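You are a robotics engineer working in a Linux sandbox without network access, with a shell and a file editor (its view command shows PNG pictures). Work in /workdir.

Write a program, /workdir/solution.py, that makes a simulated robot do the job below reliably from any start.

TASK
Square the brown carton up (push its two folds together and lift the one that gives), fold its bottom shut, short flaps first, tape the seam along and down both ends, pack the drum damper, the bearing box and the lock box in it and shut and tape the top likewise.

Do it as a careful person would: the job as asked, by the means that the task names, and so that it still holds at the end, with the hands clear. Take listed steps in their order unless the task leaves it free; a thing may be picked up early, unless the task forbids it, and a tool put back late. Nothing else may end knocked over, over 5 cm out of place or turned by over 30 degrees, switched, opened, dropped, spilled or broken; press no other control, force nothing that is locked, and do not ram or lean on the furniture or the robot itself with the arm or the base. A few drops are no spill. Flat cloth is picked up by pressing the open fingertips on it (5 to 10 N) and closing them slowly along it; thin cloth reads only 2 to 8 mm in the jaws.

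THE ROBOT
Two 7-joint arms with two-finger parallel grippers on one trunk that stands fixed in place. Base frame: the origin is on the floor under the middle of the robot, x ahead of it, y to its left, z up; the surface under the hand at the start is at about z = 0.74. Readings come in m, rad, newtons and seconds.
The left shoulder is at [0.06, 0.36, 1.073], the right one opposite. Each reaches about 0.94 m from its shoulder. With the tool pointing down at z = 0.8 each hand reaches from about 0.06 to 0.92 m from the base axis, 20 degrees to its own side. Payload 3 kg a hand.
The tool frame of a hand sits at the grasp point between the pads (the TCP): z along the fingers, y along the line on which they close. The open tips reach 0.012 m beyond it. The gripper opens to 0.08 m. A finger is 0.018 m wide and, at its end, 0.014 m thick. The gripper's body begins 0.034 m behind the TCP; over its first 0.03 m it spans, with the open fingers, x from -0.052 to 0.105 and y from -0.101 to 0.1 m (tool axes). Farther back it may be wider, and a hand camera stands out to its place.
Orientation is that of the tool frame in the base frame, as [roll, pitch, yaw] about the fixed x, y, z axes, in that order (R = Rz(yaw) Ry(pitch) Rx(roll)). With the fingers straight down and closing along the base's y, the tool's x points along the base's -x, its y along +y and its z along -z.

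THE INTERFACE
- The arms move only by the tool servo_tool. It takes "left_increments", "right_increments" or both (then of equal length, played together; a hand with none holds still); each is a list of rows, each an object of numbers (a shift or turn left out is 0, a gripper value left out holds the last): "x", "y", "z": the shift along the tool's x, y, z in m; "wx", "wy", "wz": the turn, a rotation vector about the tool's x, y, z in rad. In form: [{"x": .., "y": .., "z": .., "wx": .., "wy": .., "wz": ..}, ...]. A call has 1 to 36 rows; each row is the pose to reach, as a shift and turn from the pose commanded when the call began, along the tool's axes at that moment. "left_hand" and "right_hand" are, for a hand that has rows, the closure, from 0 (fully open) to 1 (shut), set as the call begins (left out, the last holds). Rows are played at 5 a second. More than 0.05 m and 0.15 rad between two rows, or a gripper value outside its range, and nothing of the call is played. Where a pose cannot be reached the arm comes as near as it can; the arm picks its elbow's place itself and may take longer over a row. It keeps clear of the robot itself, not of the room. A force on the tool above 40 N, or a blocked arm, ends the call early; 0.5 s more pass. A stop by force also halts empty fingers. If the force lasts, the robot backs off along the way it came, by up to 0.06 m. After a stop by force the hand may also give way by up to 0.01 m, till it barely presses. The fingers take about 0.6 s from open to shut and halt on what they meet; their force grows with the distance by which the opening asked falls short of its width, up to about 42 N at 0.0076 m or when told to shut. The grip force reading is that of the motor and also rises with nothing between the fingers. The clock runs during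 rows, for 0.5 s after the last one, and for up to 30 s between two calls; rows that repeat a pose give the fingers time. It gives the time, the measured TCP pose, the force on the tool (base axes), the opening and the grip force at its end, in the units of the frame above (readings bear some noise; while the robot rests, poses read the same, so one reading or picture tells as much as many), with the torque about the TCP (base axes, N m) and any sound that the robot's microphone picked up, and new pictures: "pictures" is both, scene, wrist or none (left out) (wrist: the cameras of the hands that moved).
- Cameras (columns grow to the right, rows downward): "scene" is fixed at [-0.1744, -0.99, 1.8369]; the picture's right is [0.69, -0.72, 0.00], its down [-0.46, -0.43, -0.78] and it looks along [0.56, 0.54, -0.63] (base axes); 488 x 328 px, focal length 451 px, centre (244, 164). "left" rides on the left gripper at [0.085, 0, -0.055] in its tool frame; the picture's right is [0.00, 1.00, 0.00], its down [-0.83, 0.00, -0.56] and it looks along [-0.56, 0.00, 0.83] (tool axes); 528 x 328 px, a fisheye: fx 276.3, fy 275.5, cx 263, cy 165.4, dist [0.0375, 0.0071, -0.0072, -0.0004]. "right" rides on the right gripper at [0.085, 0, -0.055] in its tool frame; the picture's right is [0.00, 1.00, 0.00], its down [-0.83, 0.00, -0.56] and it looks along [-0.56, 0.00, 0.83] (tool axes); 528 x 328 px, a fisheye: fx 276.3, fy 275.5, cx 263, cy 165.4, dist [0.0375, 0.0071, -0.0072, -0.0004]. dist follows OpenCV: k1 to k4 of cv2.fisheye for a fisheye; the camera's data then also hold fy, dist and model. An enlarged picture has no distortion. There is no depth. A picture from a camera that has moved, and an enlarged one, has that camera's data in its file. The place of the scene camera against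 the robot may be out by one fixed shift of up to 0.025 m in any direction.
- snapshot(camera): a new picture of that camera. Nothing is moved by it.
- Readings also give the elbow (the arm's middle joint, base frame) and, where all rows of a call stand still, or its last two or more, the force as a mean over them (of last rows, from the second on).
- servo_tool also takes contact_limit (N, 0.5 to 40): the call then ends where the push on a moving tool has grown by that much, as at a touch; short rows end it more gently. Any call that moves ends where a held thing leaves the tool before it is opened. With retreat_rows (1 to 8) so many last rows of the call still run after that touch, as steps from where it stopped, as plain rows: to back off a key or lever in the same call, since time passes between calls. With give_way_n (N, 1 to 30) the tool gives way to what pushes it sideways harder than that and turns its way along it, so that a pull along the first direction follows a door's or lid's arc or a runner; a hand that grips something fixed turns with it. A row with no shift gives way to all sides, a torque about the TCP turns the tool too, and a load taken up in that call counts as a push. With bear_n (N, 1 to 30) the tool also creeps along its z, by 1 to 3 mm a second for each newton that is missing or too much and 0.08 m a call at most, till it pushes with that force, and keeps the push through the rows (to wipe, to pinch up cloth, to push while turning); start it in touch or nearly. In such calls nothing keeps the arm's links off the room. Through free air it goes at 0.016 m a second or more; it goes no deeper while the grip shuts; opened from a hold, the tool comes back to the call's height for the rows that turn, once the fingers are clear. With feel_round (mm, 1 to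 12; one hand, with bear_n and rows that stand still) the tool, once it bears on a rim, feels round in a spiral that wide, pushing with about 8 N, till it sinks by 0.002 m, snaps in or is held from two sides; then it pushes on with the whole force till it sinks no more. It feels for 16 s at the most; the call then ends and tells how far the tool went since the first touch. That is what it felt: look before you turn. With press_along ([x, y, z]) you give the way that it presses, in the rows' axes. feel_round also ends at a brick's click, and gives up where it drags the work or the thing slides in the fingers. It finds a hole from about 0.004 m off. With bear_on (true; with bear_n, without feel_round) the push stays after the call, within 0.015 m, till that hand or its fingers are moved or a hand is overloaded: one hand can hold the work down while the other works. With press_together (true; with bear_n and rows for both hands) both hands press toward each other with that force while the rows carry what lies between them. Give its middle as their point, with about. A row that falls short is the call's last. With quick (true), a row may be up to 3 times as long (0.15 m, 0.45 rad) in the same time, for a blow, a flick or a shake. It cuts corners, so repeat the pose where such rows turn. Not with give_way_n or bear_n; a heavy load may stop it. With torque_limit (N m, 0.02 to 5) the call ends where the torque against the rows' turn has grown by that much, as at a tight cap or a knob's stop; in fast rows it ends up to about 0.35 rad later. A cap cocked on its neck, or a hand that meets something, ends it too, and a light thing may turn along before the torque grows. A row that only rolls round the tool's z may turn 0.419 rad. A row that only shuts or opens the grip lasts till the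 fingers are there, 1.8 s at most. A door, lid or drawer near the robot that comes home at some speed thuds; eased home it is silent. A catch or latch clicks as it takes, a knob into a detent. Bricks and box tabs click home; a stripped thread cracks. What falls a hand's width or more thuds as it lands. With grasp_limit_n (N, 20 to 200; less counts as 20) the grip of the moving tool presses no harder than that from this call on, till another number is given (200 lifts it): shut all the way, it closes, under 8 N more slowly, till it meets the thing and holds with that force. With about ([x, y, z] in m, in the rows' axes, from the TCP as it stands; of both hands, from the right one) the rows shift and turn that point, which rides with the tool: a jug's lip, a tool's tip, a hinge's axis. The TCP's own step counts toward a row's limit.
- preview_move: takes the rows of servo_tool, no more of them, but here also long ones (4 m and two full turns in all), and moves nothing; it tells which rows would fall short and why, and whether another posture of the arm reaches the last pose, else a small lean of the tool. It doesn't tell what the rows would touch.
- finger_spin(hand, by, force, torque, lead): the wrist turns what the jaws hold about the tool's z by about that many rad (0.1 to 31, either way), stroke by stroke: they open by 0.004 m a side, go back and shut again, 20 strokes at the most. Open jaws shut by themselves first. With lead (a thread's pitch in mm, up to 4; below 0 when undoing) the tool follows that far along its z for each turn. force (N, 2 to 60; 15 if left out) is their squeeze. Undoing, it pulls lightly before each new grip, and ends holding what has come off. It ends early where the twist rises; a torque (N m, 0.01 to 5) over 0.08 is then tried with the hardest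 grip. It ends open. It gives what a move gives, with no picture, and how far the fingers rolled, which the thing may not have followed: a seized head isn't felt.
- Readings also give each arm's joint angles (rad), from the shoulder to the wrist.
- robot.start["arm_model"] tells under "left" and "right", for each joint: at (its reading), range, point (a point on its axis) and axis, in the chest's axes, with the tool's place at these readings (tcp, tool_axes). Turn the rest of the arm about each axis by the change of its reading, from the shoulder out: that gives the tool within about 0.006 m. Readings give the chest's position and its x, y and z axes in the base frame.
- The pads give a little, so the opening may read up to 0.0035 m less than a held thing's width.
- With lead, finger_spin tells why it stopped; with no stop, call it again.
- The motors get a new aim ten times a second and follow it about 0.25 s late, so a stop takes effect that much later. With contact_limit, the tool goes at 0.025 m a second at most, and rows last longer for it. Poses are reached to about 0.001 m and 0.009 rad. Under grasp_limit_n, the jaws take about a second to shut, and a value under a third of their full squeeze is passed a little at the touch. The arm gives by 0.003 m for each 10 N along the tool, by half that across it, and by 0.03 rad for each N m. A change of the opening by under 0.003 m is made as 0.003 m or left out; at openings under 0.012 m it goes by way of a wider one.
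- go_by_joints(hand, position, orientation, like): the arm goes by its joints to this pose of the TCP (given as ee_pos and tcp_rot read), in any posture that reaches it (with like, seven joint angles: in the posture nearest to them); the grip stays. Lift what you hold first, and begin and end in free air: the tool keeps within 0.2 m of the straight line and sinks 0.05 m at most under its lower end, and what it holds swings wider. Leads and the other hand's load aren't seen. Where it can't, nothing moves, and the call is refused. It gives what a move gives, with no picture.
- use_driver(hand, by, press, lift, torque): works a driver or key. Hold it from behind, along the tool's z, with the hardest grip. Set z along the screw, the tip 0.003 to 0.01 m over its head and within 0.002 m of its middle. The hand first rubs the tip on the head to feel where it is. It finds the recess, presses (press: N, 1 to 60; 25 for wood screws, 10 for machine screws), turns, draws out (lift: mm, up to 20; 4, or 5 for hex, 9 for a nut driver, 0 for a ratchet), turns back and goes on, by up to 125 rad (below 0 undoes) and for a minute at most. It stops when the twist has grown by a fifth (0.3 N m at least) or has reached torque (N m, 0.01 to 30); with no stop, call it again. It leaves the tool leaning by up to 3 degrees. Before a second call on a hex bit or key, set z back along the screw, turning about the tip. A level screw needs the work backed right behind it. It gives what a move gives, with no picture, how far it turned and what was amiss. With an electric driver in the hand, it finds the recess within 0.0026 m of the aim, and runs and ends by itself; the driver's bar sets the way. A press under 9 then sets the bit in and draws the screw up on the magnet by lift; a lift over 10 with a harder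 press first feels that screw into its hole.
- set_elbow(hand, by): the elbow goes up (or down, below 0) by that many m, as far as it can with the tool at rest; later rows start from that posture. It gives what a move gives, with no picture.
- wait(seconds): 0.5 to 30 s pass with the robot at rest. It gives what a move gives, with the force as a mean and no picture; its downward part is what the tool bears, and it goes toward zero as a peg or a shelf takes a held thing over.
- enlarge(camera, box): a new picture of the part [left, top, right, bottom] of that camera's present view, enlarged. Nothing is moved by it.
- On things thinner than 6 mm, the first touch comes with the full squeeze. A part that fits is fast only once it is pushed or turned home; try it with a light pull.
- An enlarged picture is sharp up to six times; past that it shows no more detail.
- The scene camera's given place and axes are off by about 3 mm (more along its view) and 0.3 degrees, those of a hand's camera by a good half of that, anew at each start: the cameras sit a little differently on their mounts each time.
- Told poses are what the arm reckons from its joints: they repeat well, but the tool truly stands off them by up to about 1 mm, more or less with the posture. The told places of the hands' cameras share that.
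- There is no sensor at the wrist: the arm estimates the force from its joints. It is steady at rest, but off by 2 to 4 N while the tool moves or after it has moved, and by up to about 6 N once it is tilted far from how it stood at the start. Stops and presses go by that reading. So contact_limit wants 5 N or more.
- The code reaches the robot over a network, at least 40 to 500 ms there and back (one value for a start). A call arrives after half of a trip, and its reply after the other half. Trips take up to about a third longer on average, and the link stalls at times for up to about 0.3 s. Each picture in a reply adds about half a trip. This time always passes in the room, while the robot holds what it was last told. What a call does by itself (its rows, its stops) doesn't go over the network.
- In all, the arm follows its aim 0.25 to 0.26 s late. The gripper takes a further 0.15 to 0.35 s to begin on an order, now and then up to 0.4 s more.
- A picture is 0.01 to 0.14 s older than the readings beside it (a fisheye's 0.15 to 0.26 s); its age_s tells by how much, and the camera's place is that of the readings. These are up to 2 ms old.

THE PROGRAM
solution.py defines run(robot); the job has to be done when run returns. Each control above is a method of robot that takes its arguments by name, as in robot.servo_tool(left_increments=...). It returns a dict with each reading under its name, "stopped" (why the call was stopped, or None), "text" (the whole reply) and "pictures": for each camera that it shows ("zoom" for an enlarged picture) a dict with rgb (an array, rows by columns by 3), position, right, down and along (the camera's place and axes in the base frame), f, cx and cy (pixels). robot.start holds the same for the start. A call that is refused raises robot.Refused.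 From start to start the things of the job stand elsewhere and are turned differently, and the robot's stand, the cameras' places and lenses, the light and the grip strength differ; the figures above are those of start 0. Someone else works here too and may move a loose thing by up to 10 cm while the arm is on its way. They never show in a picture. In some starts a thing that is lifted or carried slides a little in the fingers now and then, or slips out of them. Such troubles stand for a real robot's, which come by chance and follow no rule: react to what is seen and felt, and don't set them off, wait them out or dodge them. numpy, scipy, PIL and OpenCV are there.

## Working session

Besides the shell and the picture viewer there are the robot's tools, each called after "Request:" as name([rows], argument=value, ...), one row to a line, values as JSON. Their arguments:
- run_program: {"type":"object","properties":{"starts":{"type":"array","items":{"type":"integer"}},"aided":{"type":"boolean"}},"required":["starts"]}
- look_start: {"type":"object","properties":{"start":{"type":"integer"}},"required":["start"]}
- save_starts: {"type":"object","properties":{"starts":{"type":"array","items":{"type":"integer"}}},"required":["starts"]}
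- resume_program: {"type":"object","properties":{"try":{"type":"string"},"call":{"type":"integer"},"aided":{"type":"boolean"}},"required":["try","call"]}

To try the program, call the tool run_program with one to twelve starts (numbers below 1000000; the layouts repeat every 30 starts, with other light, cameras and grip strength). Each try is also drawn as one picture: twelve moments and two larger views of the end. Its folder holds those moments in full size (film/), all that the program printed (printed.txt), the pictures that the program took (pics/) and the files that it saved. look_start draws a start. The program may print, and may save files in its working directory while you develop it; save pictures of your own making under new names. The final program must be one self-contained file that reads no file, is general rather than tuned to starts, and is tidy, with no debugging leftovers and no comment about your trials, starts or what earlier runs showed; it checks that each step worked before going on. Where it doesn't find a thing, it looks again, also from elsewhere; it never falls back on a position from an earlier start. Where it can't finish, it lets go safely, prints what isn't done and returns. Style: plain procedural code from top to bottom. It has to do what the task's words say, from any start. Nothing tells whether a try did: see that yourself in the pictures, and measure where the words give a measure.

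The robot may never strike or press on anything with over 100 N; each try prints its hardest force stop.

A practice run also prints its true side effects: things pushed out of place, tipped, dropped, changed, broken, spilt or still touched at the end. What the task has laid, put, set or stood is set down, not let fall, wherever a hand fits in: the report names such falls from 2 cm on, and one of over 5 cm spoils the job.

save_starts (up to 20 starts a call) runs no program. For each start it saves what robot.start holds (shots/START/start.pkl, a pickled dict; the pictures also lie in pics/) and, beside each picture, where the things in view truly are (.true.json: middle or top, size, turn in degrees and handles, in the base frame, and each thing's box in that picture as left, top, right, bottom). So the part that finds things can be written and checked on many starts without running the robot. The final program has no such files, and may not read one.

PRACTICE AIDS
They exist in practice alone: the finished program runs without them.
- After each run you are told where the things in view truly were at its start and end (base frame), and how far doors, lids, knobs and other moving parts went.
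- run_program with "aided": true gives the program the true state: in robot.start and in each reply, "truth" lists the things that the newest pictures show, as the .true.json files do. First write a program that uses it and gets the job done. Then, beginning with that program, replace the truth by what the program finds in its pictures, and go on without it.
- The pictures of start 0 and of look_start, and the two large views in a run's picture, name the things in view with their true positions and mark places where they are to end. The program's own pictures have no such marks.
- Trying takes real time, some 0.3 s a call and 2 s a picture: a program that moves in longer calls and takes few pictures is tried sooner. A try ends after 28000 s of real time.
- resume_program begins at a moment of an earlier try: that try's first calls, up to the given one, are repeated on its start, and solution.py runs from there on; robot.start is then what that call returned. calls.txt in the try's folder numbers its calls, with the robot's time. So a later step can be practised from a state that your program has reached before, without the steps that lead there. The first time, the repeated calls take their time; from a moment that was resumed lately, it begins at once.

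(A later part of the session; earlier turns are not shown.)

```bash
cd /workdir && cat p1_base.py
```

```text
"""Square up a flat carton, shut and tape its bottom, pack three parts, shut and tape its top.

Lengths are in m and angles in degrees. Poses are 4 x 4 matrices in the base frame.
"""
import re
from contextlib import suppress
from types import SimpleNamespace

import cv2
import numpy as np
from scipy.spatial.transform import Rotation

X, Y, Z = np.eye(3)
HANDS = ("left", "right")
SIDE = {"left": 1, "right": -1}
TABLE = 0.74

# The carton: inner length and width, wall height, flap length, board thickness.
LENGTH, WIDTH, WALL, FLAP, BOARD = 0.21, 0.15, 0.101, 0.076, 0.0035

DAMPER, BEARING, LOCK = "drum damper", "bearing box", "lock box"
PARTS = {DAMPER: (0.166, 0.026, 0.027), BEARING: (0.056, 0.056, 0.024), LOCK: (0.09, 0.05, 0.038)}

# The tape gun's frame lies on the table under its middle, x toward its roller.
GUN_HANDLE = 0.022
GUN_GRIP = np.array([-0.041, -0.017, 0.029])
GUN_ROLLER = np.array([0.141, -0.0505, 0.029])
GUN_HUB = np.array([0.038, 0.008, 0.058])

S = SimpleNamespace()  # the robot, its last reply, the commanded poses and what has been seen


class NotDone(Exception):
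    """A step could not be finished."""


def must(worked, trouble):
    if not worked:
        raise NotDone(trouble)


# ---------------------------------------------------------------- geometry

def unit(v):
    return np.asarray(v, float) / np.linalg.norm(v)


def sin(angle):
    return np.sin(np.radians(angle))


def cos(angle):
    return np.cos(np.radians(angle))


def wrap(angle, period=360):
    return (angle + period / 2) % period - period / 2


def bearing_of(v):
    return np.degrees(np.arctan2(v[1], v[0]))


def rot(axis, angle):
    return Rotation.from_rotvec(unit(axis) * np.radians(angle)).as_matrix()


def pose(place=(0, 0, 0), axes=np.eye(3)):
    T = np.eye(4)
    T[:3, :3], T[:3, 3] = axes, place
    return T


def on_table(x, y, yaw=0):
    return pose([x, y, TABLE], rot(Z, yaw))


def inv(T):
    return pose(-T[:3, :3].T @ T[:3, 3], T[:3, :3].T)


def at(T, points):
    return np.asarray(points, float) @ T[:3, :3].T + T[:3, 3]


def shifted(T, shift):
    return pose(T[:3, 3] + shift, T[:3, :3])


def raised(T, height):
    return shifted(T, Z * height)


def turn_between(A, B):
    return Rotation.from_matrix(A[:3, :3].T @ B[:3, :3]).as_rotvec()


def apart(A, B):
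    return np.linalg.norm(A[:3, 3] - B[:3, 3]), np.degrees(np.linalg.norm(turn_between(A, B)))


def blend(A, B, s):
    turn = Rotation.from_rotvec(s * turn_between(A, B)).as_matrix()
    return pose(A[:3, 3] + s * (B[:3, 3] - A[:3, 3]), A[:3, :3] @ turn)


def corners(low, high):
    return np.array([(x, y, z) for x in (low[0], high[0]) for y in (low[1], high[1]) for z in (low[2], high[2])])


def downward(heading, tilt=0):
    """Tool axes with the fingers down, the camera toward heading and the wrist leaning away from it by tilt."""
    return rot(Z, heading) @ rot(Y, -tilt) @ np.diag([1.0, -1.0, -1.0])


def fingertip(place, axes, edge):
    """The tool pose that puts a fingertip edge at place: +1 is the camera's side, -1 the other."""
    return pose(place, axes) @ pose([-0.008 * edge, 0, -0.012])


def shoulder(hand):
    return np.array([0.06, 0.36 * SIDE[hand], 1.073])


def azimuth(hand, T):
    return bearing_of(at(T, [0, 0, -0.21]) - shoulder(hand))


def wrist_roll(hand, T):
    """About how far the last joint is turned at T; it has room from -209 to 119."""
    x, y = T[:3, 0], T[:3, 1]
    return wrap(SIDE[hand] * (bearing_of([x[0] - y[1], x[1] + y[0]]) - azimuth(hand, T)) - 135) - 45


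def heading_of(hand, T):
    """The camera's heading, counted within the range that the wrist can roll through."""
    return azimuth(hand, T) + SIDE[hand] * (wrist_roll(hand, T) + 180)


def in_reach(hand, T, stretch=0.695):
    """Whether the arm gets to T with room left in its wrist and no more stretch than that from shoulder to wrist."""
    x, y, z = at(inv(T), shoulder(hand))
    out = (at(T, [0, 0, -0.21]) - shoulder(hand))[:2]
    lean = np.degrees(np.arcsin(T[:2, 2] @ unit(out)))
    return np.hypot(np.hypot(x, y) - 0.088, z + 0.21) < stretch and -190 < wrist_roll(hand, T) < 90 and lean < 150 * np.linalg.norm(out) - 46


# ---------------------------------------------------------------- moving

def reading(hand, name):
    return np.array(S.reply[f"{hand}_{name}"])


def measured(hand):
    return pose(reading(hand, "ee_pos"), Rotation.from_euler("xyz", reading(hand, "tcp_rot")).as_matrix())


def jaws(hand):
    return float(reading(hand, "gripper_width"))


def row_to(start, T):
    values = [*at(inv(start), T[:3, 3]), *turn_between(start, T)]
    return dict(zip(("x", "y", "z", "wx", "wy", "wz"), map(float, values)))


def rows_through(ways, step, turn):
    """Poses at most step and turn apart that take each hand through its way, all hands in time with each other."""
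    legs = max(map(len, ways.values()))
    ways = {hand: [S.aim[hand]] + way + [way[-1]] * (legs - len(way)) for hand, way in ways.items()}
    rows = []
    for i in range(legs):
        count = max(1, int(np.ceil(max(np.max(np.divide(apart(way[i], way[i + 1]), (step, turn))) for way in ways.values()))))
        rows += [{hand: blend(way[i], way[i + 1], (k + 1) / count) for hand, way in ways.items()} for k in range(count)]
    return rows


def play(rows, options):
    """Play the rows in one call. Returns whether all hands got to the last one. A stop also ends the push of a resting hand."""
    increments = {f"{hand}_increments": [row_to(S.aim[hand], row[hand]) for row in rows] for hand in rows[0]}
    S.reply = S.robot.servo_tool(**increments, **options)
    S.sounds += re.findall(r"\b(?:rip|snap)\b", S.reply["text"])
    if S.reply["stopped"]:
        S.aim = {hand: measured(hand) for hand in HANDS}
        return False
    arrived = True
    for hand, T in rows[-1].items():
        distance, angle = apart(T, measured(hand))
        allowed = 0.005 if f"{hand} hand out of reach" in S.reply["text"] else 0.012
        short = distance > allowed + 0.0006 * np.linalg.norm(reading(hand, "contact_force")) or angle > 5
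        S.aim[hand] = measured(hand) if short else T
        arrived = arrived and not short
    return arrived


def move(left=None, right=None, step=0.04, turn=8.0, rest=0, opening=None, **options):
    """Take the hands through their poses together. Returns whether they went all the way.

    A single row at which the arms would come too near each other is left out.
    """
    ways = {hand: way if isinstance(way, list) else [way] for hand, way in zip(HANDS, (left, right)) if way is not None}
    for hand, width in (opening or {}).items():
        ways.setdefault(hand, [S.aim[hand]])
        options[f"{hand}_hand"] = float(np.clip(1 - width / 0.08, 0, 1))
    rows, left_out, S.sounds = rows_through(ways, step, turn), 0, []
    rows += rows[-1:] * rest
    while rows:
        if play(rows[:36], options):
            rows = rows[36:]
            continue
        near = re.search(r"row (\d+): the arm would meet", S.reply["text"])
        if not near or left_out == 3:
            return False
        rows, left_out = rows[int(near[1]):] or rows[-1:], left_out + 1
        rows = rows_through({hand: [row[hand] for row in rows] for hand in ways}, 0.045, 8.2)
    return True


def go(left=None, right=None, **options):
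    must(move(left, right, **options), f"a hand was held up ({S.reply['stopped'] or 'it fell short'})")


def set_jaws(hand, width):
    move(opening={hand: width}, rest=4)
    return jaws(hand)


def way_to(hand, T, start=None):
    """Poses on a straight line to T that roll the wrist round the side where it has room."""
    start = S.aim[hand] if start is None else start
    first, last = heading_of(hand, start), heading_of(hand, T)
    A, B = start @ pose(axes=rot(Z, first)), T @ pose(axes=rot(Z, last))
    return [blend(A, B, s) @ pose(axes=rot(Z, -first - s * (last - first))) for s in np.linspace(0, 1, 7)[1:]]


def travel(left=None, right=None, **options):
    """Take the hands through free air; an arm that runs out of room in a joint changes its posture and goes on."""
    goals = {hand: T for hand, T in zip(HANDS, (left, right)) if T is not None}
    if not move(**{hand: way_to(hand, T) for hand, T in goals.items()}, **options):
        must(not S.reply["stopped"], f"a hand was held up ({S.reply['stopped']})")
        straighten(goals)
        go(**{hand: way_to(hand, T) for hand, T in goals.items()}, **options)


def lift_to(height, hands=HANDS):
    """Draw the hands straight up, if they are lower."""
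    ways = {hand: raised(S.aim[hand], height - S.aim[hand][2, 3]) for hand in hands if S.aim[hand][2, 3] < height - 0.005}
    if ways:
        move(**ways)


def back_off():
    """Draw both hands back from whatever they bear on, and up."""
    move(*(raised(S.aim[hand] @ pose([0, 0, -0.04]), 0.03) for hand in HANDS))
    lift_to(1.05)


def straighten(hands=HANDS):
    """Send the arms to S.aim by their joints. The hands must be in free air.

    That takes out the offset that a stop leaves between an arm's own aim and S.aim,
    and brings a twisted arm back to its plain posture, in which all joints have room.
    """
    for hand in hands:
        joints, T = reading(hand, "joint angles"), S.aim[hand]
        if abs(joints[2]) > 0.35 or abs(joints[4]) > 1.6:
            joints = np.radians([-SIDE[hand] * azimuth(hand, T), 20, 0, 105, 0, 55, wrist_roll(hand, T)])
        with suppress(S.robot.Refused):
            S.reply = S.robot.go_by_joints(hand=hand, position=T[:3, 3].tolist(), like=joints.tolist(),
                                           orientation=Rotation.from_matrix(T[:3, :3]).as_euler("xyz").tolist())
            S.aim[hand] = measured(hand) if S.reply["stopped"] else T
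```

```bash
cd /workdir && cat p2_see.py
```

```text
# ---------------------------------------------------------------- seeing

# A hand's camera in the tool frame: its place and the way it looks.
CAMERA_PLACE, CAMERA_VIEW = np.array([0.085, 0, -0.055]), np.array([-0.56, 0, 0.83])
KEY_COLOUR = {DAMPER: "red", BEARING: "blue", LOCK: "yellow"}


def plane(xs, ys, z):
    return np.stack(np.broadcast_arrays(np.reshape(xs, (-1, 1)), np.reshape(ys, (1, -1)), z), axis=-1)


def sample(picture, points):
    """A fisheye picture's tones at a grid of points; NaN where they are out of view or behind the open fingers."""
    x, y, z = np.moveaxis((points - picture["position"]) @ np.array([picture["right"], picture["down"], picture["along"]]).T, -1, 0)
    angle = np.arctan2(np.hypot(x, y), z)
    scale = angle * np.polyval([*picture["dist"][::-1], 1], angle ** 2) / (np.hypot(x, y) + 1e-9)
    right, down = np.float32(x * scale), np.float32(y * scale)
    tones = cv2.remap(picture["tones"], np.float32(picture["cx"] - 0.5 + picture["f"] * right), np.float32(picture["cy"] - 0.5 + picture["fy"] * down),
                      cv2.INTER_LINEAR, borderValue=(np.nan,) * 3)
    tones[(down > 0.21) & (abs(right) > 0.32) & (abs(right) < 0.36 + 0.85 * down) | (down > 0.55) | (angle > 1.2)] = np.nan
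    return tones


def rays(picture, pixels):
    """The directions, in the base frame, in which a fisheye picture sees the pixels (column, row)."""
    lens = np.array([[picture["f"], 0, picture["cx"] - 0.5], [0, picture["fy"], picture["cy"] - 0.5], [0, 0, 1]])
    flat = cv2.fisheye.undistortPoints(np.asarray(pixels, float).reshape(-1, 1, 2), lens, np.array(picture["dist"], float))[:, 0]
    return flat @ np.array([picture["right"], picture["down"]]) + picture["along"]


def with_tones(picture):
    """Add the logarithms of red / green, green / blue and brightness, each against that of the grey table."""
    red, green, blue = np.moveaxis(np.log(cv2.GaussianBlur(np.float32(picture["rgb"]), (0, 0), 0.6) + 3), -1, 0)
    picture["tones"] = np.dstack([red - green, green - blue, green])
    table = sample(picture, plane(np.arange(0.58, 0.87, 0.01), np.arange(-0.7, 0.4, 0.01), TABLE)).reshape(-1, 3)
    table = table[np.abs(table[:, :2]).max(axis=1) < 0.17]
    picture["tones"] -= np.median(table if len(table) else np.zeros((1, 3)), axis=0).astype(np.float32)
    return picture


def look(hands=HANDS):
    """Pictures from the resting hands. Each camera's place is tied to its tool's pose, since the moves go by that."""
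    S.reply = S.robot.wait(seconds=0.5)
    pictures = [dict(S.robot.snapshot(camera=hand)["pictures"][hand]) for hand in hands]
    for hand, picture in zip(hands, pictures):
        picture["position"] = picture["position"] + np.clip(at(measured(hand), CAMERA_PLACE) - picture["position"], -0.003, 0.003)
    return [with_tones(picture) for picture in pictures]


def evidence(tones, colour):
    """From 1 where the tones surely are of that colour to -1 where they are not; 0 where nothing is seen."""
    warm, yellow, bright = np.moveaxis(tones, -1, 0)
    margins = {"card": [yellow - 0.17, warm - 0.06, 0.6 - warm, 1.0 - yellow],
               "tape": [yellow - 0.52, warm - 0.28, 0.62 - warm],
               "red": [warm - 0.42, warm - yellow - 0.15],
               "gun": [warm - 0.25, warm + yellow - 0.5],
               "blue": [-yellow - 0.2, -warm - 0.13],
               "yellow": [yellow - 0.55, yellow - 2.8 * warm - 0.05],
               "white": [0.2 - np.hypot(warm, yellow), (bright - 0.35) / 2],
               "table": [0.09 - np.hypot(warm, yellow), (0.5 - abs(bright)) / 2],
               "part": [np.maximum(np.maximum(abs(yellow) - 0.2, warm - 0.3), (bright - 0.5) / 2)]}[colour]
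    return np.float32(np.nan_to_num(np.clip(np.min(margins, axis=0) / 0.08, -1, 1)))


def spots(pictures, colour, height, least):
    """Where the patches of a colour with at least so many pixels lie if they are at that height, the largest first."""
    found = []
    for picture in pictures:
        _, _, stats, middles = cv2.connectedComponentsWithStats(np.uint8(evidence(picture["tones"], colour) > 0))
        for area, middle in zip(stats[1:, cv2.CC_STAT_AREA], middles[1:]):
            ray = rays(picture, middle)[0] if area >= least else Z
            if ray[2] < 0:
                found.append((area, picture["position"] + ray * (height - picture["position"][2]) / ray[2]))
    return [place for _, place in sorted(found, key=lambda entry: -entry[0])]


def fit(pictures, middle, radius, model, starts, steps):
    """Move a model near middle till its outline covers its colours best in the pictures.

    The model turns values into convex pieces for each colour. Returns the values, their score and
    a quality up to 1 that tells how well the first colour fills its outline and ends at it.
    """
    views = []
    for picture in pictures:
        along, distance = unit(middle - picture["position"]), np.linalg.norm(middle - picture["position"])
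        right = unit(np.cross(picture["down"], along))
        axes = np.array([right, np.cross(along, right), along])
        reach = np.tan(np.arcsin(min(radius / distance, 0.72)))
        half = int(min(550 * reach, 210))
        tones = sample(picture, picture["position"] + plane(*[np.linspace(-reach, reach, 2 * half + 1)] * 2, 1.0)[..., [1, 0, 2]] @ axes)
        views.append(SimpleNamespace(place=picture["position"], axes=axes, focal=half / reach, half=half, seen=~np.isnan(tones[..., 0]),
                                     area=(reach / half) ** 2, maps={colour: evidence(tones, colour) for colour in model(starts[0])}))

    def outline(view, pieces):
        mask = np.zeros(view.seen.shape, np.uint8)
        for piece in pieces:
            local = (piece - view.place) @ view.axes.T
            cv2.fillConvexPoly(mask, cv2.convexHull(np.int32(16 * (view.focal * local[:, :2] / local[:, 2:] + view.half) + 0.5)), 1, shift=4)
        return mask

    def score(values):
        masks = [(view, colour, outline(view, pieces)) for colour, pieces in model(values).items() for view in views]
        return sum(cv2.mean(view.maps[colour], mask)[0] * cv2.countNonZero(mask) * view.area for view, colour, mask in masks)

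    best = max(np.array(starts, float), key=score)
    top = score(best)
    for scale in (1, 0.5, 0.25, 0.12, 0.06, 0.03):
        for _ in range(12):
            before = top
            for step in np.diag(steps)[np.array(steps) > 0] * scale:
                for trial in (best + step, best - step):
                    gain = score(trial) - top
                    if gain > 0.0002 * abs(top):
                        best, top = trial, top + gain
                        break
            if top == before:
                break
    (colour, pieces), inside, around, whole = next(iter(model(best).items())), [], [], 0
    for view in views:
        mask = outline(view, pieces)
        inside += list(view.maps[colour][view.seen & (mask > 0)] > 0)
        around += list(view.maps[colour][view.seen & (cv2.dilate(mask, np.ones((25, 25))) > cv2.dilate(mask, np.ones((11, 11))))] < 0)
        whole = max(whole, np.sum(view.seen & (mask > 0)) / max(mask.sum(), 1))
    return best, top, min(np.mean(inside), np.mean(around)) if whole > 0.5 and around else 0.0


def find(pictures, places, radius, model, period, enough):
    """Fit a model that lies on the table at one of the places, turned any way. Returns the best pose and its score."""
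    def placed(values):
        return {colour: [at(on_table(*values), piece) for piece in pieces] for colour, pieces in model.items()}

    fits, tried = [(None, 0)], []
    for x, y, z in places:
        if 0.42 < x < 1.02 and -0.85 < y < 0.55 and len(tried) < 4 and all(np.hypot(x - a, y - b) > radius / 4 for a, b in tried):
            tried.append((x, y))
            starts = [(x + back * cos(yaw), y + back * sin(yaw), yaw) for yaw in range(0, period, 15) for back in (0, radius / 3)]
            values, score, quality = fit(pictures, np.array([x, y, z]), radius, placed, starts, (radius / 10, radius / 10, 10))
            if quality > enough:
                fits.append((on_table(*values), score * min(quality, 0.8)))
    return max(fits, key=lambda entry: entry[1])


def cylinder(start, end, radius):
    axis = unit(np.subtract(end, start))
    side = unit(np.cross(axis, Y))
    ring = np.array([radius * (side * cos(a) + np.cross(axis, side) * sin(a)) for a in range(0, 360, 20)])
    return np.vstack([ring + start, ring + end])


def see_table(pictures):
    """Measure where the table's front and left edges are."""
    xs, ys = np.arange(0.4, 0.86, 0.005), np.arange(-0.7, 0.7, 0.005)
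    bare = np.uint8(np.any([evidence(sample(picture, plane(xs, ys, TABLE)), "table") > 0 for picture in pictures], axis=0))
    _, labels, stats, _ = cv2.connectedComponentsWithStats(cv2.morphologyEx(bare, cv2.MORPH_OPEN, np.ones((5, 5))))
    must(len(stats) > 1, "the table is not to be seen")
    bare = labels == 1 + np.argmax(stats[1:, cv2.CC_STAT_AREA])
    S.edge = np.percentile(xs[np.argmax(bare[:, bare.any(axis=0)], axis=0)], 35)
    S.left_edge = np.median(ys[-1 - np.argmax(bare[bare.any(axis=1), ::-1], axis=1)])


def is_table(points):
    return points[:, 0].min() > S.edge and points[:, 1].max() < S.left_edge


def see_flat(pictures):
    """The pose of the flat carton's middle, with y toward its left fold."""
    half = np.array([WALL / 2 + FLAP, (LENGTH + WIDTH + BOARD) / 2])
    T = find(pictures, spots(pictures, "card", TABLE, 3000), 0.3, {"card": [corners((*-half, 0), (*half, 2.4 * BOARD))]}, 180, 0.8)[0]
    return T if T is None else on_table(*T[:2, 3], wrap(bearing_of(T[:3, 0]), 180))


def see_gun(pictures):
    """The pose of the tape gun, if it lies with the red hub of its roll up."""
    handle, hub = corners((-0.15, -0.0275, 0.016), (-0.024, -0.0075, 0.043)), cylinder((0.038, 0.008, 0.053), (0.038, 0.008, 0.057), 0.036)
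    model = {"gun": [handle, cylinder((0.038, 0.008, 0.005), (0.038, 0.008, 0.053), 0.054)], "red": [handle, hub]}
    return find(pictures, spots(pictures, "red", TABLE + 0.04, 150), 0.26, model, 360, 0.7)[0]


def without_others(picture, name):
    """The picture with the carton and the other boxes blanked out, since they may touch or hide the part."""
    tones = picture["tones"]
    others = cv2.morphologyEx(np.uint8(evidence(tones, "card") > 0), cv2.MORPH_OPEN, np.ones((11, 11)))
    for colour in {"blue", "yellow"} - {KEY_COLOUR[name]}:
        for patch in cv2.findContours(np.uint8(evidence(tones, colour) > 0), cv2.RETR_EXTERNAL, cv2.CHAIN_APPROX_SIMPLE)[0]:
            if len(patch) > 12:
                cv2.fillConvexPoly(others, cv2.convexHull(patch), 1)
    return dict(picture, tones=np.where(cv2.dilate(others, np.ones((3, 3)))[..., None], np.float32(np.nan), tones))


def see_part(pictures, name, near=None):
    """A part's pose and its size as it lies; the damper's x points toward its rod. A box that shows its label on top lies flat."""
    length, width, height = PARTS[name]
    pictures = [without_others(picture, name) for picture in pictures]
    places = spots(pictures, KEY_COLOUR[name], TABLE + height / 2, 15)
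    if name == DAMPER:
        body, ring = (cylinder((a, 0, 0.0135), (b, 0, 0.0135), 0.013) for a, b in ((-0.062, -0.002), (-0.002, 0.014)))
        eyes = [cylinder((x, 0, 0.008), (x, 0, 0.019), 0.011) for x in (-0.072, 0.072)]
        found = [(*find(pictures, places, 0.13, {"white": [body], "red": [ring], "part": eyes}, 360, 0.5), PARTS[name])]
    else:
        found, (likely, odds) = [], (PARTS[name], 1.04) if near is None else (near.size, 1.1)
        for size in [(length, width, height), (length, height, width)] + [(height, width, length)] * (length > width):
            box = corners((-size[0] / 2, -size[1] / 2, 0), (size[0] / 2, size[1] / 2, size[2]))
            T, score = find(pictures, places, 0.1, {"part": [box]}, 180, 0.5)
            top = plane(*(np.linspace(-0.3, 0.3, 7) * side for side in size[:2]), size[2])
            if size == PARTS[name] or T is not None and sum(evidence(sample(picture, at(T, top)), KEY_COLOUR[name]).mean() for picture in pictures) > 0.3:
                found.append((T, score * (odds if size == likely else 1), size))
    T, _, size = max(found, key=lambda entry: entry[1])
    if T is None:
        return None
    if name != DAMPER and near is not None:
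        yaw = bearing_of(near.pose[:3, 0])
        T = on_table(*T[:2, 3], yaw + wrap(bearing_of(T[:3, 0]) - yaw, 90 if size[0] == size[1] else 180))
    return SimpleNamespace(name=name, size=size, pose=T)


def panels(carton):
    """The corners of the carton's walls and flaps in its own frame: x along it, z toward the end being worked on."""
    result = []
    for out, along, half, span, low, upper in ((X, Y, LENGTH / 2, WIDTH / 2, BOARD, carton.short), (-X, Y, LENGTH / 2, WIDTH / 2, BOARD, carton.short),
                                               (Y, X, WIDTH / 2, LENGTH / 2, 0, carton.long[0]), (-Y, X, WIDTH / 2, LENGTH / 2, 0, carton.long[1])):
        height = WALL / 2 - low
        result.append(corners((half, -span, -height), (half + BOARD, span, height)) @ np.array([out, along, Z]))
        for up, angle in ((Z, upper), (-Z, carton.lower)):
            axes = np.array([out * cos(angle) + up * sin(angle), along, up * cos(angle) - out * sin(angle)])
            result.append(out * (half + BOARD / 2) + up * height + corners((-BOARD / 2, 0.002 - span, 0), (BOARD / 2, span - 0.002, FLAP)) @ axes)
    return [panel + carton.shear * panel[:, 1:2] * X for panel in result]


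def see_carton(pictures, guess):
    """The squared carton, lying on the same side as the guess: its pose, its shear and, if it stands, those upper flaps that have been bent."""
    def carton(values):
        x, y, turn, shear, short, *long = np.minimum(values, 90)
        return SimpleNamespace(pose=pose(guess.pose[:3, 3] + [x, y, 0], rot(Z, turn) @ guess.pose[:3, :3]), shear=shear, short=short, long=long, lower=guess.lower)

    def model(values):
        seen = carton(values)
        return {"card": list(at(seen.pose, panels(seen)))}

    bent = [32 * (angle != 0 and guess.pose[2, 2] > 0.9) for angle in (guess.short, *guess.long)]
    shifts = (0, -0.04, 0.04, -0.08, 0.08)
    starts = [(x, y, 0, guess.shear, guess.short, *guess.long) for x in shifts for y in shifts]
    values = fit(pictures, guess.pose[:3, 3], 0.28, model, starts, (0.02, 0.02, 8, 0, 0, 0, 0))[0]
    values, _, quality = fit(pictures, carton(values).pose[:3, 3], 0.21, model, [values], (0.008, 0.008, 4, 0.1, *bent))
    return carton(values) if quality > 0.75 else None


def see_inside(pictures, name):
    """Whether the part's colour shows through the carton's opening."""
    opening = S.carton.pose @ pose([0, 0, WALL / 2])
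    places = spots(pictures, KEY_COLOUR[name], opening[2, 3], 12)
    return any(np.all(np.abs(at(inv(opening), place)[:2]) < (LENGTH / 2, WIDTH / 2)) for place in places)


def see_tape(pictures):
    """Whether tape lies on both sides of the seam from end to end, and from there well down both end walls.

    The last two pictures are those of the near and the far end.
    """
    seam = plane(np.linspace(-0.1, 0.1, 41), (-0.012, 0.012), WALL / 2 + BOARD)
    legs = [plane(WALL / 2 - np.linspace(0.006, 0.046, 21), (-0.008, 0.008), end * (LENGTH / 2 + BOARD))[..., ::-1] for end in (-1, 1)]
    return all(np.any([evidence(sample(picture, at(S.carton.pose, points)), "tape") > 0 for picture in views], axis=0).mean() > 0.94
               for points, views in ((seam, pictures), (legs[0], pictures[-2:-1]), (legs[1], pictures[-1:])))


def see_slide(picture):
    """How far the held gun has slid toward its nose. At 0 its red handle still runs out of the top of the picture."""
    middle = round(picture["cx"])
    red, green, blue = np.median(picture["rgb"][:, middle - 10:middle + 10], axis=1).T
    is_handle = (red > 1.5 * np.maximum(green, blue) + 3) | (np.maximum(green, blue) < 14)
    first = int(np.argmax(np.convolve(np.r_[is_handle, np.ones(20)], np.ones(20), "valid") > 17))
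    if first < 5:
        return 0.0
    gun = measured("right") @ inv(GUN_HOLD)
    camera, ray = at(inv(gun), picture["position"]), rays(picture, [middle, first])[0] @ gun[:3, :3]
    return float(min(camera[0] + ray[0] * (0.012 - camera[2]) / ray[2] + 0.1535, 0.12))
```

```bash
cd /workdir && sed -n 1,500p p3_job.py
```

```text
# ---------------------------------------------------------------- looking round

def survey():
    """Look over the table from above, and again from other places while something is missing."""
    lift_to(1.0)
    found = {}
    for x, y in ((0.55, 0.0), (0.6, 0.12), (0.55, -0.14)):
        travel(pose([x, y + 0.2, 1.1], downward(180)), pose([x, y - 0.36, 1.1], downward(180)), opening={hand: 0.08 for hand in HANDS})
        pictures = look()
        see_table(pictures)
        seen = {"carton": see_flat(pictures), "tape gun": see_gun(pictures), **{name: see_part(pictures, name) for name in PARTS}}
        found.update({name: thing for name, thing in seen.items() if thing is not None})
        if len(found) == len(seen):
            break
    must(len(found) == len(seen), "not found: " + ", ".join(name for name in seen if name not in found))
    S.flat, S.gun, S.parts = found["carton"], found["tape gun"], {name: found[name] for name in PARTS}
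    S.spot = np.array([np.clip(S.edge + 0.115, 0.655, 0.67), np.clip(S.gun[1, 3] + 0.43, -0.08, -0.04)])


def viewing(hand, target, heading, tilt, distance):
    """A tool pose whose camera looks at target, leaning back further where the arm needs it."""
    for lean in (tilt, 30, 45):
        axes = downward(heading, lean)
        T = pose(target - axes @ (CAMERA_PLACE + distance * CAMERA_VIEW), axes)
        if in_reach(hand, T):
            return T
    return pose(target - unit(target - shoulder(hand) * [1, 1, 0] - Z * target[2]) * 0.2 + Z * 0.26, downward(180))


def standing_by(hand, out=0.19):
    return pose([S.spot[0] - 0.04, S.spot[1] + out * SIDE[hand], 1.1], downward(90 * SIDE[hand], -10))


def stand_by(hands=HANDS):
    """Take the hands to where they are clear of the carton and look at it from both sides."""
    travel(**{hand: standing_by(hand) for hand in hands}, opening={hand: 0.08 for hand in hands}, rest=1)
    straighten(hands)


def check_carton(trouble):
    """Measure the carton, which should be about where and as S.carton says."""
    stand_by()
    for shift in ([-0.08, 0, 0.04], None):
        seen = see_carton(look(), S.carton)
        if seen is not None:
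            S.carton = seen
            return seen
        must(shift is not None, trouble)
        go(*(shifted(S.aim[hand], shift) for hand in HANDS))


def rim():
    """The frame in the middle of the carton's upper opening, level with the long flaps' hinges."""
    return S.carton.pose @ pose([0, 0, WALL / 2])


# ---------------------------------------------------------------- the parts

PACKING_LEAN = 12


def hand_points(T, width):
    """Points on the outside of the hand at T, with the jaws that far open."""
    body = [(x, y, z) for x in (-0.02, 0.02) for y in np.linspace(-0.1, 0.1, 11) for z in (-0.034, -0.07, -0.11)]
    wrist = [(0.045 * cos(a), 0.045 * sin(a), z) for a in range(0, 360, 45) for z in (-0.11, -0.16, -0.21)]
    fingers = [(x, side * (width / 2 + y), z) for x in (-0.009, 0.009) for side in (-1, 1) for y, z in ((0.014, 0.012), (0.026, -0.025))]
    block, camera = corners((-0.053, -0.016, -0.08), (-0.03, 0.016, -0.043)), corners((0.08, -0.015, -0.084), (0.105, 0.015, -0.055))
    return at(T, np.vstack([body, wrist, fingers, block, camera]))


def clearance(points, things):
    """The least distance from the points to the boxes round the things."""
    least = 1.0
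    for thing in things:
        beyond = np.abs(at(inv(thing.pose), points) - Z * thing.size[2] / 2) - np.array(thing.size) / 2
        least = min(least, (np.linalg.norm(np.maximum(beyond, 0), axis=1) + np.minimum(beyond.max(axis=1), 0)).min())
    return least


def spread_carton(place):
    """The box round the carton when it stands at that place with its long flaps spread."""
    return SimpleNamespace(pose=on_table(*place), size=(LENGTH + 0.02, WIDTH + 2 * FLAP, WALL + FLAP))


def obstacles(name, carton=None):
    """The other parts, and the carton as given or else as it is."""
    flat = SimpleNamespace(pose=S.flat, size=(WALL + 2 * FLAP, LENGTH + WIDTH, 2 * BOARD))
    carton = carton or (spread_carton(rim()[:2, 3]) if S.carton else flat)
    return [part for other, part in S.parts.items() if other != name] + [carton]


def on_end(part):
    return part.size[2] > 0.06


def grips(part, packing):
    """Tool poses for a part, in its own frame.

    The hand does not fit into the carton. So for packing a part is taken at one end with the hand
    leaning back: over the carton the hand leans forward, and the part's other end hangs down to the floor.
    A part that stands on its end is taken aslant, to be laid down. The last grips are askew, for a far
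    part that leaves the wrist no room: it turns into the jaws as they shut.
    """
    length, width, height = part.size
    if on_end(part):
        return [] if packing else [pose([0, 0, height - 0.015], downward(heading, -45)) for heading in (0, 90, 180, 270)]
    headings = (0, 90, 180, 270) if abs(length - width) < 0.002 else (0, 180)
    if packing:
        back, up = min(length / 2 - 0.006, 0.05), max(height - 0.007, 0.019)
        tilt = next((a for a in range(10, 42) if (length / 2 + back) * sin(a) + up * cos(a) > 0.063), 44) - PACKING_LEAN
        return [pose(axes=rot(Z, heading)) @ pose([-back, 0, up], downward(0, tilt)) for heading in (headings[:1] if part.name == DAMPER else headings)]
    middle, end = [-0.02 * (part.name == DAMPER), 0, max(height - 0.012, 0.02)], 0.03 if part.name == DAMPER else length / 2 - 0.008
    ways = [(0, 0, 0), (0, 0, 20), (0, 180, -20), (end / 2, 0, 25), (end / 2, 180, -25), (end, 0, 25), (end, 180, -25), (end, 0, 38)]
    ways += [(end, 180, -33), (end, 15, 38), (end, -15, 38)]
    return [pose(middle, rot(Z, heading)) @ pose([-back, 0, 0], downward(camera, tilt)) for back, camera, tilt in ways for heading in headings]


def opening_for(part):
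    return min(part.size[1] + 0.022, 0.08)


def best_grip(hand, part, packing, things):
    """The first of the grips within reach that has enough room round it, or the roomiest, and that room."""
    ways = grips(part, packing)
    ways = ([grip for grip in ways if in_reach(hand, part.pose @ grip)]
            or [grip for grip in ways if not packing and in_reach(hand, part.pose @ grip, 0.714)])
    rated = [(grip, min(clearance(hand_points(part.pose @ grip, opening_for(part)), things), 0.012)) for grip in ways]
    return max(rated, key=lambda pair: pair[1], default=(None, -0.03))


def footprint(part, margin=0.0):
    x, y = np.array(part.size[:2]) / 2 + margin
    return at(part.pose, [(a, b, 0.005) for a in np.linspace(-x, x, 7) for b in (-y, 0, y)])


def is_ready(part):
    """Whether the part lies left of where the carton is worked on, and so that it can be taken for packing."""
    things = obstacles(part.name, spread_carton(S.spot))
    return footprint(part)[:, 1].min() > S.spot[1] + 0.2 and best_grip("left", part, True, things)[1] > 0.005


def free_place(hand, part, grip):
    """The best place for the part to wait at; if the hand reaches none, one from which the left hand can take it on."""
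    things, rated = obstacles(part.name), []
    for x in np.arange(S.edge + 0.06, 0.86, 0.03):
        for y in np.arange(S.spot[1] + 0.12, 0.5, 0.03):
            for yaw in (0, 45, 90):
                there = SimpleNamespace(name=part.name, size=part.size, pose=on_table(x, y, yaw))
                if is_table(footprint(there, 0.025)) and in_reach(hand, there.pose @ grip):
                    room = min(clearance(footprint(there), things) / 4, clearance(hand_points(there.pose @ grip, opening_for(part)), things), 0.012)
                    if room > 0.003:
                        rated.append((is_ready(there), room - 0.01 * np.hypot(x - 0.72, y - 0.3) - 1e-5 * yaw, there.pose))
    must(rated, f"there is no free place for the {part.name}")
    return max(rated, key=lambda entry: entry[:2])[2]


def search_part(name):
    """Look for a part all over the table."""
    lift_to(1.0)
    stand_by(["right"])
    for x, y, heading in ((0.55, 0.2, 180), (0.62, 0.36, 180), (0.62, 0.1, 90), (0.5, 0.05, 180)):
        travel(pose([x, y, 1.1], downward(heading)), opening={"left": 0.08})
        part = see_part(look(), name)
        if part is not None:
            S.parts[name] = part
            return
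    raise NotDone(f"the {name} is not to be seen")


def pick_up(hand, name, packing):
    """Take a part, after a close look. Returns False if that has to be planned anew."""
    part = S.parts[name]
    grip = best_grip(hand, part, packing, obstacles(name))[0]
    must(grip is not None, f"the {name} is out of reach")
    view = viewing(hand, part.pose[:3, 3], heading_of(hand, part.pose @ grip), 20, 0.26)
    if S.carton:
        travel(**{hand: raised(view, max(0, 0.99 - view[2, 3]))})
    travel(**{hand: view}, opening={hand: 0.08})
    straighten([hand])
    seen = see_part(look([hand]), name, part)
    if seen is None:
        search_part(name)
        return False
    S.parts[name] = seen
    distance, angle = apart(seen.pose, part.pose)
    if distance > 0.02 or angle > 12 or seen.size != part.size:
        return False
    T = seen.pose @ grip
    down = (move(**{hand: way_to(hand, raised(T, 0.09)) + [raised(T, 0.04)]}, opening={hand: opening_for(part)})
            and move(**{hand: T}, step=0.01, rest=1, contact_limit=12))
    held = set_jaws(hand, 0) if down else 0
    length, (width, height) = PARTS[name][0], sorted(PARTS[name][1:], key=lambda side: abs(side - held))
    if abs(width - held) < 0.006:
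        grip = pose(grip[:3, 3], rot(Z, -wrap(bearing_of(grip[:3, 1]), 90)) @ grip[:3, :3])
        grip = pose([0.015 - length / 2, 0, height / 2], downward(0, 45)) if on_end(seen) else grip
        seen.size = (length, width, height)
        S.held = SimpleNamespace(hand=hand, part=seen, grip=grip)
        return True
    print(f"The fingers missed the {name}.")
    set_jaws(hand, opening_for(part))
    search_part(name)
    return False


def still_held():
    if S.held is not None and (jaws(S.held.hand) < S.held.part.size[1] - 0.008 or "left the tool" in S.reply["text"]):
        print(f"The {S.held.part.name} slipped out of the fingers.")
        S.held = None
    return S.held is not None


def set_down(place, height):
    """Carry the held part to a place at that height above it and lower it till it stands on the table."""
    hand, part, T = S.held.hand, S.held.part, place @ S.held.grip
    start = raised(S.aim[hand], max(0.03, T[2, 3] + height - S.aim[hand][2, 3]))
    there = move(**{hand: [start] + way_to(hand, raised(T, height), start)}, rest=1) and move(**{hand: raised(T, 0.015)})
    if still_held():
        must(there, f"the {part.name} could not be carried to its place")
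        move(**{hand: raised(T, -0.001)}, step=0.003, rest=1, contact_limit=8)
    if still_held():
        set_jaws(hand, opening_for(part))
        part.pose, S.held = place, None
        lift_to(TABLE + max(height, 0.14), [hand])
    else:
        search_part(part.name)


def make_ready(name):
    """Move a part till it is ready. The right hand fetches what lies too far off for the left.

    The open carton is slid out of the way of a part that has fallen close to it.
    """
    for _ in range(7):
        part = S.parts[name]
        if is_ready(part):
            return
        if S.carton and on_spot(0.08, 45) and best_grip("left", part, False, [spread_carton(rim()[:2, 3])])[1] < 0.01:
            slide_open_carton(-0.16)
        hand = "right" if best_grip("left", part, False, obstacles(name))[0] is None else "left"
        other = HANDS[hand == "left"]
        travel(**{other: standing_by(other, 0.36)})
        if pick_up(hand, name, False):
            set_down(free_place(hand, S.held.part, S.held.grip), 0.055)
    raise NotDone(f"the {name} could not be moved aside")


def clear_work_spot():
    for name in sorted(PARTS, key=lambda name: S.parts[name].pose[1, 3]):
        make_ready(name)


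# ---------------------------------------------------------------- squaring the carton up

def find_flat_carton():
    lift_to(0.95)
    for shift in ([0, 0, 0], [-0.06, 0, 0.03], [0.03, -0.1, 0]):
        travel(*(shifted(standing_by(hand, 0.2), np.add(shift, [0, -0.1, 0])) for hand in HANDS), opening={hand: 0.08 for hand in HANDS})
        straighten()
        S.flat = see_flat(look())
        if S.flat is not None:
            return
    raise NotDone("the flat carton is not to be seen")


def pressing(hand, places, outward=0):
    """Poses with shut fingers on the places, the wrist leaning outward, and toward the shoulder as far as the reach needs."""
    toward = unit(np.cross(Z, shoulder(hand) - places[0]))
    for lean in range(0, 30, 5):
        axes = rot(toward, lean) @ downward(90 * SIDE[hand], -outward)
        low = 0.009 * abs(axes[2, 0]) + 0.014 * abs(axes[2, 1])
        poses = [pose(place + Z * low, axes) @ pose([0, 0, -0.012]) for place in places]
        if all(in_reach(hand, raised(T, 0.06)) for T in poses):
            break
    return poses


def slide_flat_carton():
    """Press both hands on the flat carton and slide it to the work spot."""
    goal = on_table(S.spot[0], S.spot[1] - WIDTH / 2)
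    for attempt in range(5):
        find_flat_carton()
        distance, angle = apart(S.flat, goal)
        if distance < 0.015 and angle < 4:
            return
        path = [blend(S.flat, goal, s) for s in np.linspace(0, 1, 9)]
        ways = {hand: pressing(hand, [at(T, [-0.035, 0.12 * SIDE[hand], 2 * BOARD]) for T in path]) for hand in HANDS}
        travel(**{hand: raised(ways[hand][0], 0.06) for hand in HANDS}, opening={hand: 0 for hand in HANDS})
        if move(**{hand: raised(ways[hand][0], 0.012) for hand in HANDS}, step=0.02):
            depth = 0.003 + 0.001 * attempt
            if move(**{hand: raised(ways[hand][0], -depth) for hand in HANDS}, step=0.004, rest=2):
                move(**{hand: [raised(T, -depth) for T in ways[hand]] for hand in HANDS}, step=0.012, rest=2)
        move(*(raised(S.aim[hand], 0.03) for hand in HANDS), step=0.015)
    raise NotDone("the flat carton could not be slid to the work spot")


def lift_fold(heights, squeeze):
    """Push the folds together and lift the right one, then bend the walls past square so that they spring back to it."""
    fold = S.flat @ pose([0, (LENGTH + WIDTH) / 2, 0])
    level = {hand: 0.0 for hand in HANDS}

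    def tip(hand, y, z, tilt):
        return fold @ fingertip([0, y, z + level[hand]], downward(90 * SIDE[hand], -tilt), -1)

    def beside(out, left, right):
        return tip("left", out, left, 9), tip("right", -LENGTH - WIDTH - out, right, 12)

    def on_arc(angles, push):
        """The left hand stops the near wall; the right one carries the far fold round its wall's hinge."""
        ways = [], []
        for angle in angles:
            inward = np.interp(angle, (10, 18, 28, 40, 80), (push, push - 0.004, 0.004, 0.002, 0.001))
            radius = WIDTH - np.interp(angle, (70, 85), (0, 0.003))
            back = max(0, 0.036 - 0.065 * cos(angle) / sin(angle))
            ways[0].append(tip("left", back - inward, heights[0], 9))
            ways[1].append(tip("right", inward - LENGTH - radius * cos(angle), 0.004 + radius * sin(angle), np.interp(angle, (30, 90), (12, 24))))
        return ways

    def pushing():
        return (reading("left", "contact_force") - reading("right", "contact_force")) @ fold[:3, 1] / 2

    travel(*beside(0.015, 0.08, 0.08), opening={hand: 0.04 for hand in HANDS})
    go(*beside(0.012, 0.007, 0.008), step=0.015, rest=1)
    move(*beside(0.012, 0.001, 0.002), step=0.001, rest=3)
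    for hand, low in zip(HANDS, (0.0028, 0.0037)):
        level[hand] = float(np.clip(at(measured(hand), [-0.008, 0, 0.012])[2] - TABLE - low, -0.002, 0.002))
    go(*beside(0.008, *heights), step=0.004, rest=1)
    opened = move(*beside(-0.008, *heights), step=0.004, rest=1) and move(*on_arc([10], squeeze), step=0.008, rest=2) and pushing() > 6
    opened = opened and move(*on_arc([18, 28], squeeze), step=0.008, rest=2) and pushing() < 20
    if not opened:
        move(*beside(-0.006, *heights), step=0.006)
        move(*beside(0.015, *heights), step=0.006)
        raise NotDone("the fold did not lift")
    go(*on_arc(range(40, 101, 10), squeeze), step=0.008, turn=3.5, rest=1)
    go([shifted(S.aim["left"], [0, 0.03, 0.01]), shifted(S.aim["left"], [0, 0.07, 0.15])])
    move(right=on_arc([110, 120, 128, 134], squeeze)[1], step=0.008, rest=30)
    go(right=on_arc([125, 115, 105, 95, 85, 75], squeeze)[1], step=0.01)
    go(right=shifted(S.aim["right"], [0, -0.04, 0.05]), step=0.02)
    lying = fold @ pose([0, -LENGTH / 2, WIDTH / 2 + BOARD], np.column_stack([Y, -Z, -X]))
    S.carton = SimpleNamespace(pose=lying, shear=0.05, short=0, long=[0, 0], lower=0)


def square_up():
    for heights, squeeze in (((0.0046, 0.0098), 0.012), ((0.0042, 0.009), 0.015), ((0.0052, 0.0106), 0.015), ((0.0038, 0.0082), 0.017)):
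        slide_flat_carton()
        try:
            lift_fold(heights, squeeze)
            check_carton("the carton did not open")
        except NotDone as trouble:
            print(f"Squaring the carton anew: {trouble}.")
        else:
            must(abs(S.carton.shear) < 0.3, "the carton does not stay square")
            return
    raise NotDone("the carton's folds do not give")


# ---------------------------------------------------------------- turning the carton

def lowest(C):
    return min(at(C, panel)[:, 2].min() for panel in panels(S.carton))


def carry_carton(hold, tip, trouble):
    """Clamp the carton between the hands at hold (in its frame) and set it on the work spot, its top tipped away by that angle."""
    C = S.carton.pose
    axis = np.argmax(np.abs(C[1, :3]))
    across = C[:3, axis] * np.sign(C[1, axis])
    half = (LENGTH, WIDTH)[axis] / 2 + BOARD
    start = pose(at(C, hold), rot(Z, bearing_of(across) - 90))
    carried = inv(start) @ C

    def clamp(frames, gap):
        return {hand: [T @ pose(axes=rot(Y, -0.422 * tip)) @ fingertip([0, SIDE[hand] * (half + gap), 0], downward(90 * SIDE[hand], -46), -1)
                       for T in frames] for hand in HANDS}

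    path = []
    for s in np.linspace(0, 1, 13):
        T = blend(start, pose([*S.spot, 0]), s) @ pose(axes=rot(Y, tip * s))
        path.append(raised(T, TABLE + 0.012 - lowest(T @ carried)))
    end = raised(path[-1], -0.012)
    above = clamp([raised(start, 0.09)], 0.06)
    travel(**{hand: above[hand][0] for hand in HANDS}, opening={hand: 0.045 for hand in HANDS})
    go(**clamp([start], 0.02))
    go(**clamp([start], -0.005), step=0.005, rest=2)
    go(**clamp(path, -0.005), step=0.02, rest=1)
    move(**clamp([raised(end, -0.002)], -0.005), step=0.004, rest=2)
    go(**clamp([end], 0.025), step=0.01)
    go(**clamp([raised(end, 0.1) @ pose(axes=rot(Y, -tip / 2))], 0.06))
    S.carton.pose = end @ carried
    check_carton(trouble)


def carry_by_flap(goal):
    """Pinch the upright long flap on the carton's -y side with the right hand and slide the carton's rim to goal."""
    start, pinch = rim(), pose([0, -(WIDTH + BOARD) / 2, 0.064], downward(180))
    travel(right=raised(start @ pinch, 0.05), opening={"right": 0.04})
    go(right=start @ pinch, step=0.02)
    must(0.001 < set_jaws("right", 0) < 0.008, "the fingers missed the long flap")
    move(right=[raised(blend(start, goal, s), 0.001) @ pinch for s in np.linspace(0, 1, 10)] + [goal @ pinch], step=0.015, turn=6, rest=1)
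    reached = S.aim["right"] @ inv(pinch)
    S.carton.pose = pose([*reached[:2, 3], S.carton.pose[2, 3]], rot(Z, bearing_of(reached[:3, 0])))
    set_jaws("right", 0.04)
    go(right=raised(S.aim["right"], 0.05))


def slide_open_carton(aside):
    """Pinch both upright short flaps and slide the open carton to the work spot, or that far to the left of it."""
    def pinch(frames):
        return {hand: [T @ pose([-SIDE[hand] * (LENGTH + BOARD) / 2, 0.045 * SIDE[hand], 0.058], downward(90 * SIDE[hand], -8)) for T in frames]
                for hand in HANDS}

    start, goal = rim(), pose([S.spot[0], S.spot[1] + aside, rim()[2, 3]])
    lift_to(1.0)
    travel(**{hand: way[0] for hand, way in pinch([raised(start, 0.07)]).items()}, opening={hand: 0.04 for hand in HANDS})
    go(**pinch([start]), step=0.02)
    move(opening={hand: 0 for hand in HANDS}, rest=4)
    must(all(0.001 < jaws(hand) < 0.008 for hand in HANDS), "the fingers missed the short flaps")
    go(**pinch([raised(blend(start, goal, s), 0.001) for s in np.linspace(0, 1, 6)] + [goal]), step=0.015, turn=4, rest=1)
    move(opening={hand: 0.04 for hand in HANDS}, rest=4)
    go(**pinch([raised(goal, 0.07)]))
    S.carton.pose = goal @ inv(start) @ S.carton.pose
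    check_carton("the open carton was upset while it was slid")


def on_spot(distance, angle):
    """Whether the standing carton is that near to the work spot, with its length pointing away from the robot."""
    return np.all(np.less(apart(rim(), pose([*S.spot, rim()[2, 3]])), (distance, angle)))


def bring_to_spot(trouble):
    for _ in range(3):
        if on_spot(0.015, 4):
            return
        carry_by_flap(pose([*S.spot, rim()[2, 3]]))
        check_carton(trouble)
    raise NotDone(trouble)


def turn_upright():
    """Two quarter turns take the carton from its open end onto its taped one."""
    carry_carton([0, 0, 0.005], 90, "the carton did not come to stand on its end")
    carry_carton([0, 0, -0.022], 90, "the carton did not come to stand on its bottom")
    S.carton = SimpleNamespace(pose=S.carton.pose @ pose(axes=rot(Y, 180)), shear=-S.carton.shear, short=0, long=[0, 0], lower=90)
    bring_to_spot("the upright carton could not be brought to the work spot")


# ---------------------------------------------------------------- the flaps

def on_flap(out, half, angle, radius):
    """The point on the outer face of the flap hinged at out * half, and that face's normal. 0 is upright, 90 shut."""
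    along, normal = Z * cos(angle) - out * sin(angle), out * cos(angle) + Z * sin(angle)
    return out * half + along * radius + normal * BOARD, normal


def crease_short_flaps():
    """Bend both short flaps far in, so that they rest more than half shut. The carton's length lies across.

    The hands push along one line, since the carton, open at both ends, would otherwise be sheared flat.
    """
    def tips(angles, out=0.0, up=0.0):
        ways = [], []
        for hand, way in zip(HANDS, ways):
            axes = rot(Y, 38 * SIDE[hand]) @ downward(90)
            for angle in angles:
                place, normal = on_flap(SIDE[hand] * X, LENGTH / 2, angle, np.interp(angle, (0, 60), (0.055, 0.04)))
                place = place + normal * (out + 0.012 * abs(normal @ axes[:, 1])) + [0, 0.03, up - BOARD]
                way.append(rim() @ pose(place, axes) @ pose([0, 0, -0.012]))
        return ways

    travel(*(way[0] for way in tips([0], 0.04, 0.05)), opening={hand: 0 for hand in HANDS})
    go(*tips([0], 0.012), step=0.02)
    go(*tips([0, 20, 40, 60, 80, 100, 115, 125]), step=0.008, rest=10)
    go(*tips([110, 90, 70, 55]), step=0.015)
    go(*tips([55], 0.07, 0.04))
    S.carton.short = 65


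def press_short_flaps():
    """Hold both creased short flaps down with the right hand's open fingers."""
    hold = rim() @ pose([0, -0.042, 0.011], downward(-90))
    travel(right=raised(hold, 0.1), opening={"right": 0.08})
    go(right=raised(hold, 0.045))
    go(right=hold, step=0.008, rest=2)


def fold_short_flaps():
    """Fold both short flaps in at once; the right hand is left holding them down.

    It straddles the far flap and pulls it down, while the left hand pushes the near one
    a little ahead, so that the right hand's free finger lands on it.
    """
    def holder(angle, out=0.0):
        place = on_flap(X, LENGTH / 2, angle, 0.06)[0] - BOARD * Z
        return rim() @ pose(place + [out - 0.04, -0.045, 0], downward(-90, -6)) @ pose([0, 0, -0.012])

    def pusher(angle, out=0.0):
        place = on_flap(-X, LENGTH / 2, angle, 0.056)[0] - BOARD * Z
        lean, behind = rot(Y, -15), np.interp(angle, (75, 90), (0.054, 0.04))
        return rim() @ pose(place + [-out, 0.045, 0] - lean @ X * behind, lean @ downward(90, -5)) @ pose([0, 0, -0.012])

    travel(raised(pusher(0, 0.018), 0.06), raised(holder(0, 0.018), 0.06), opening={hand: 0.08 for hand in HANDS})
```

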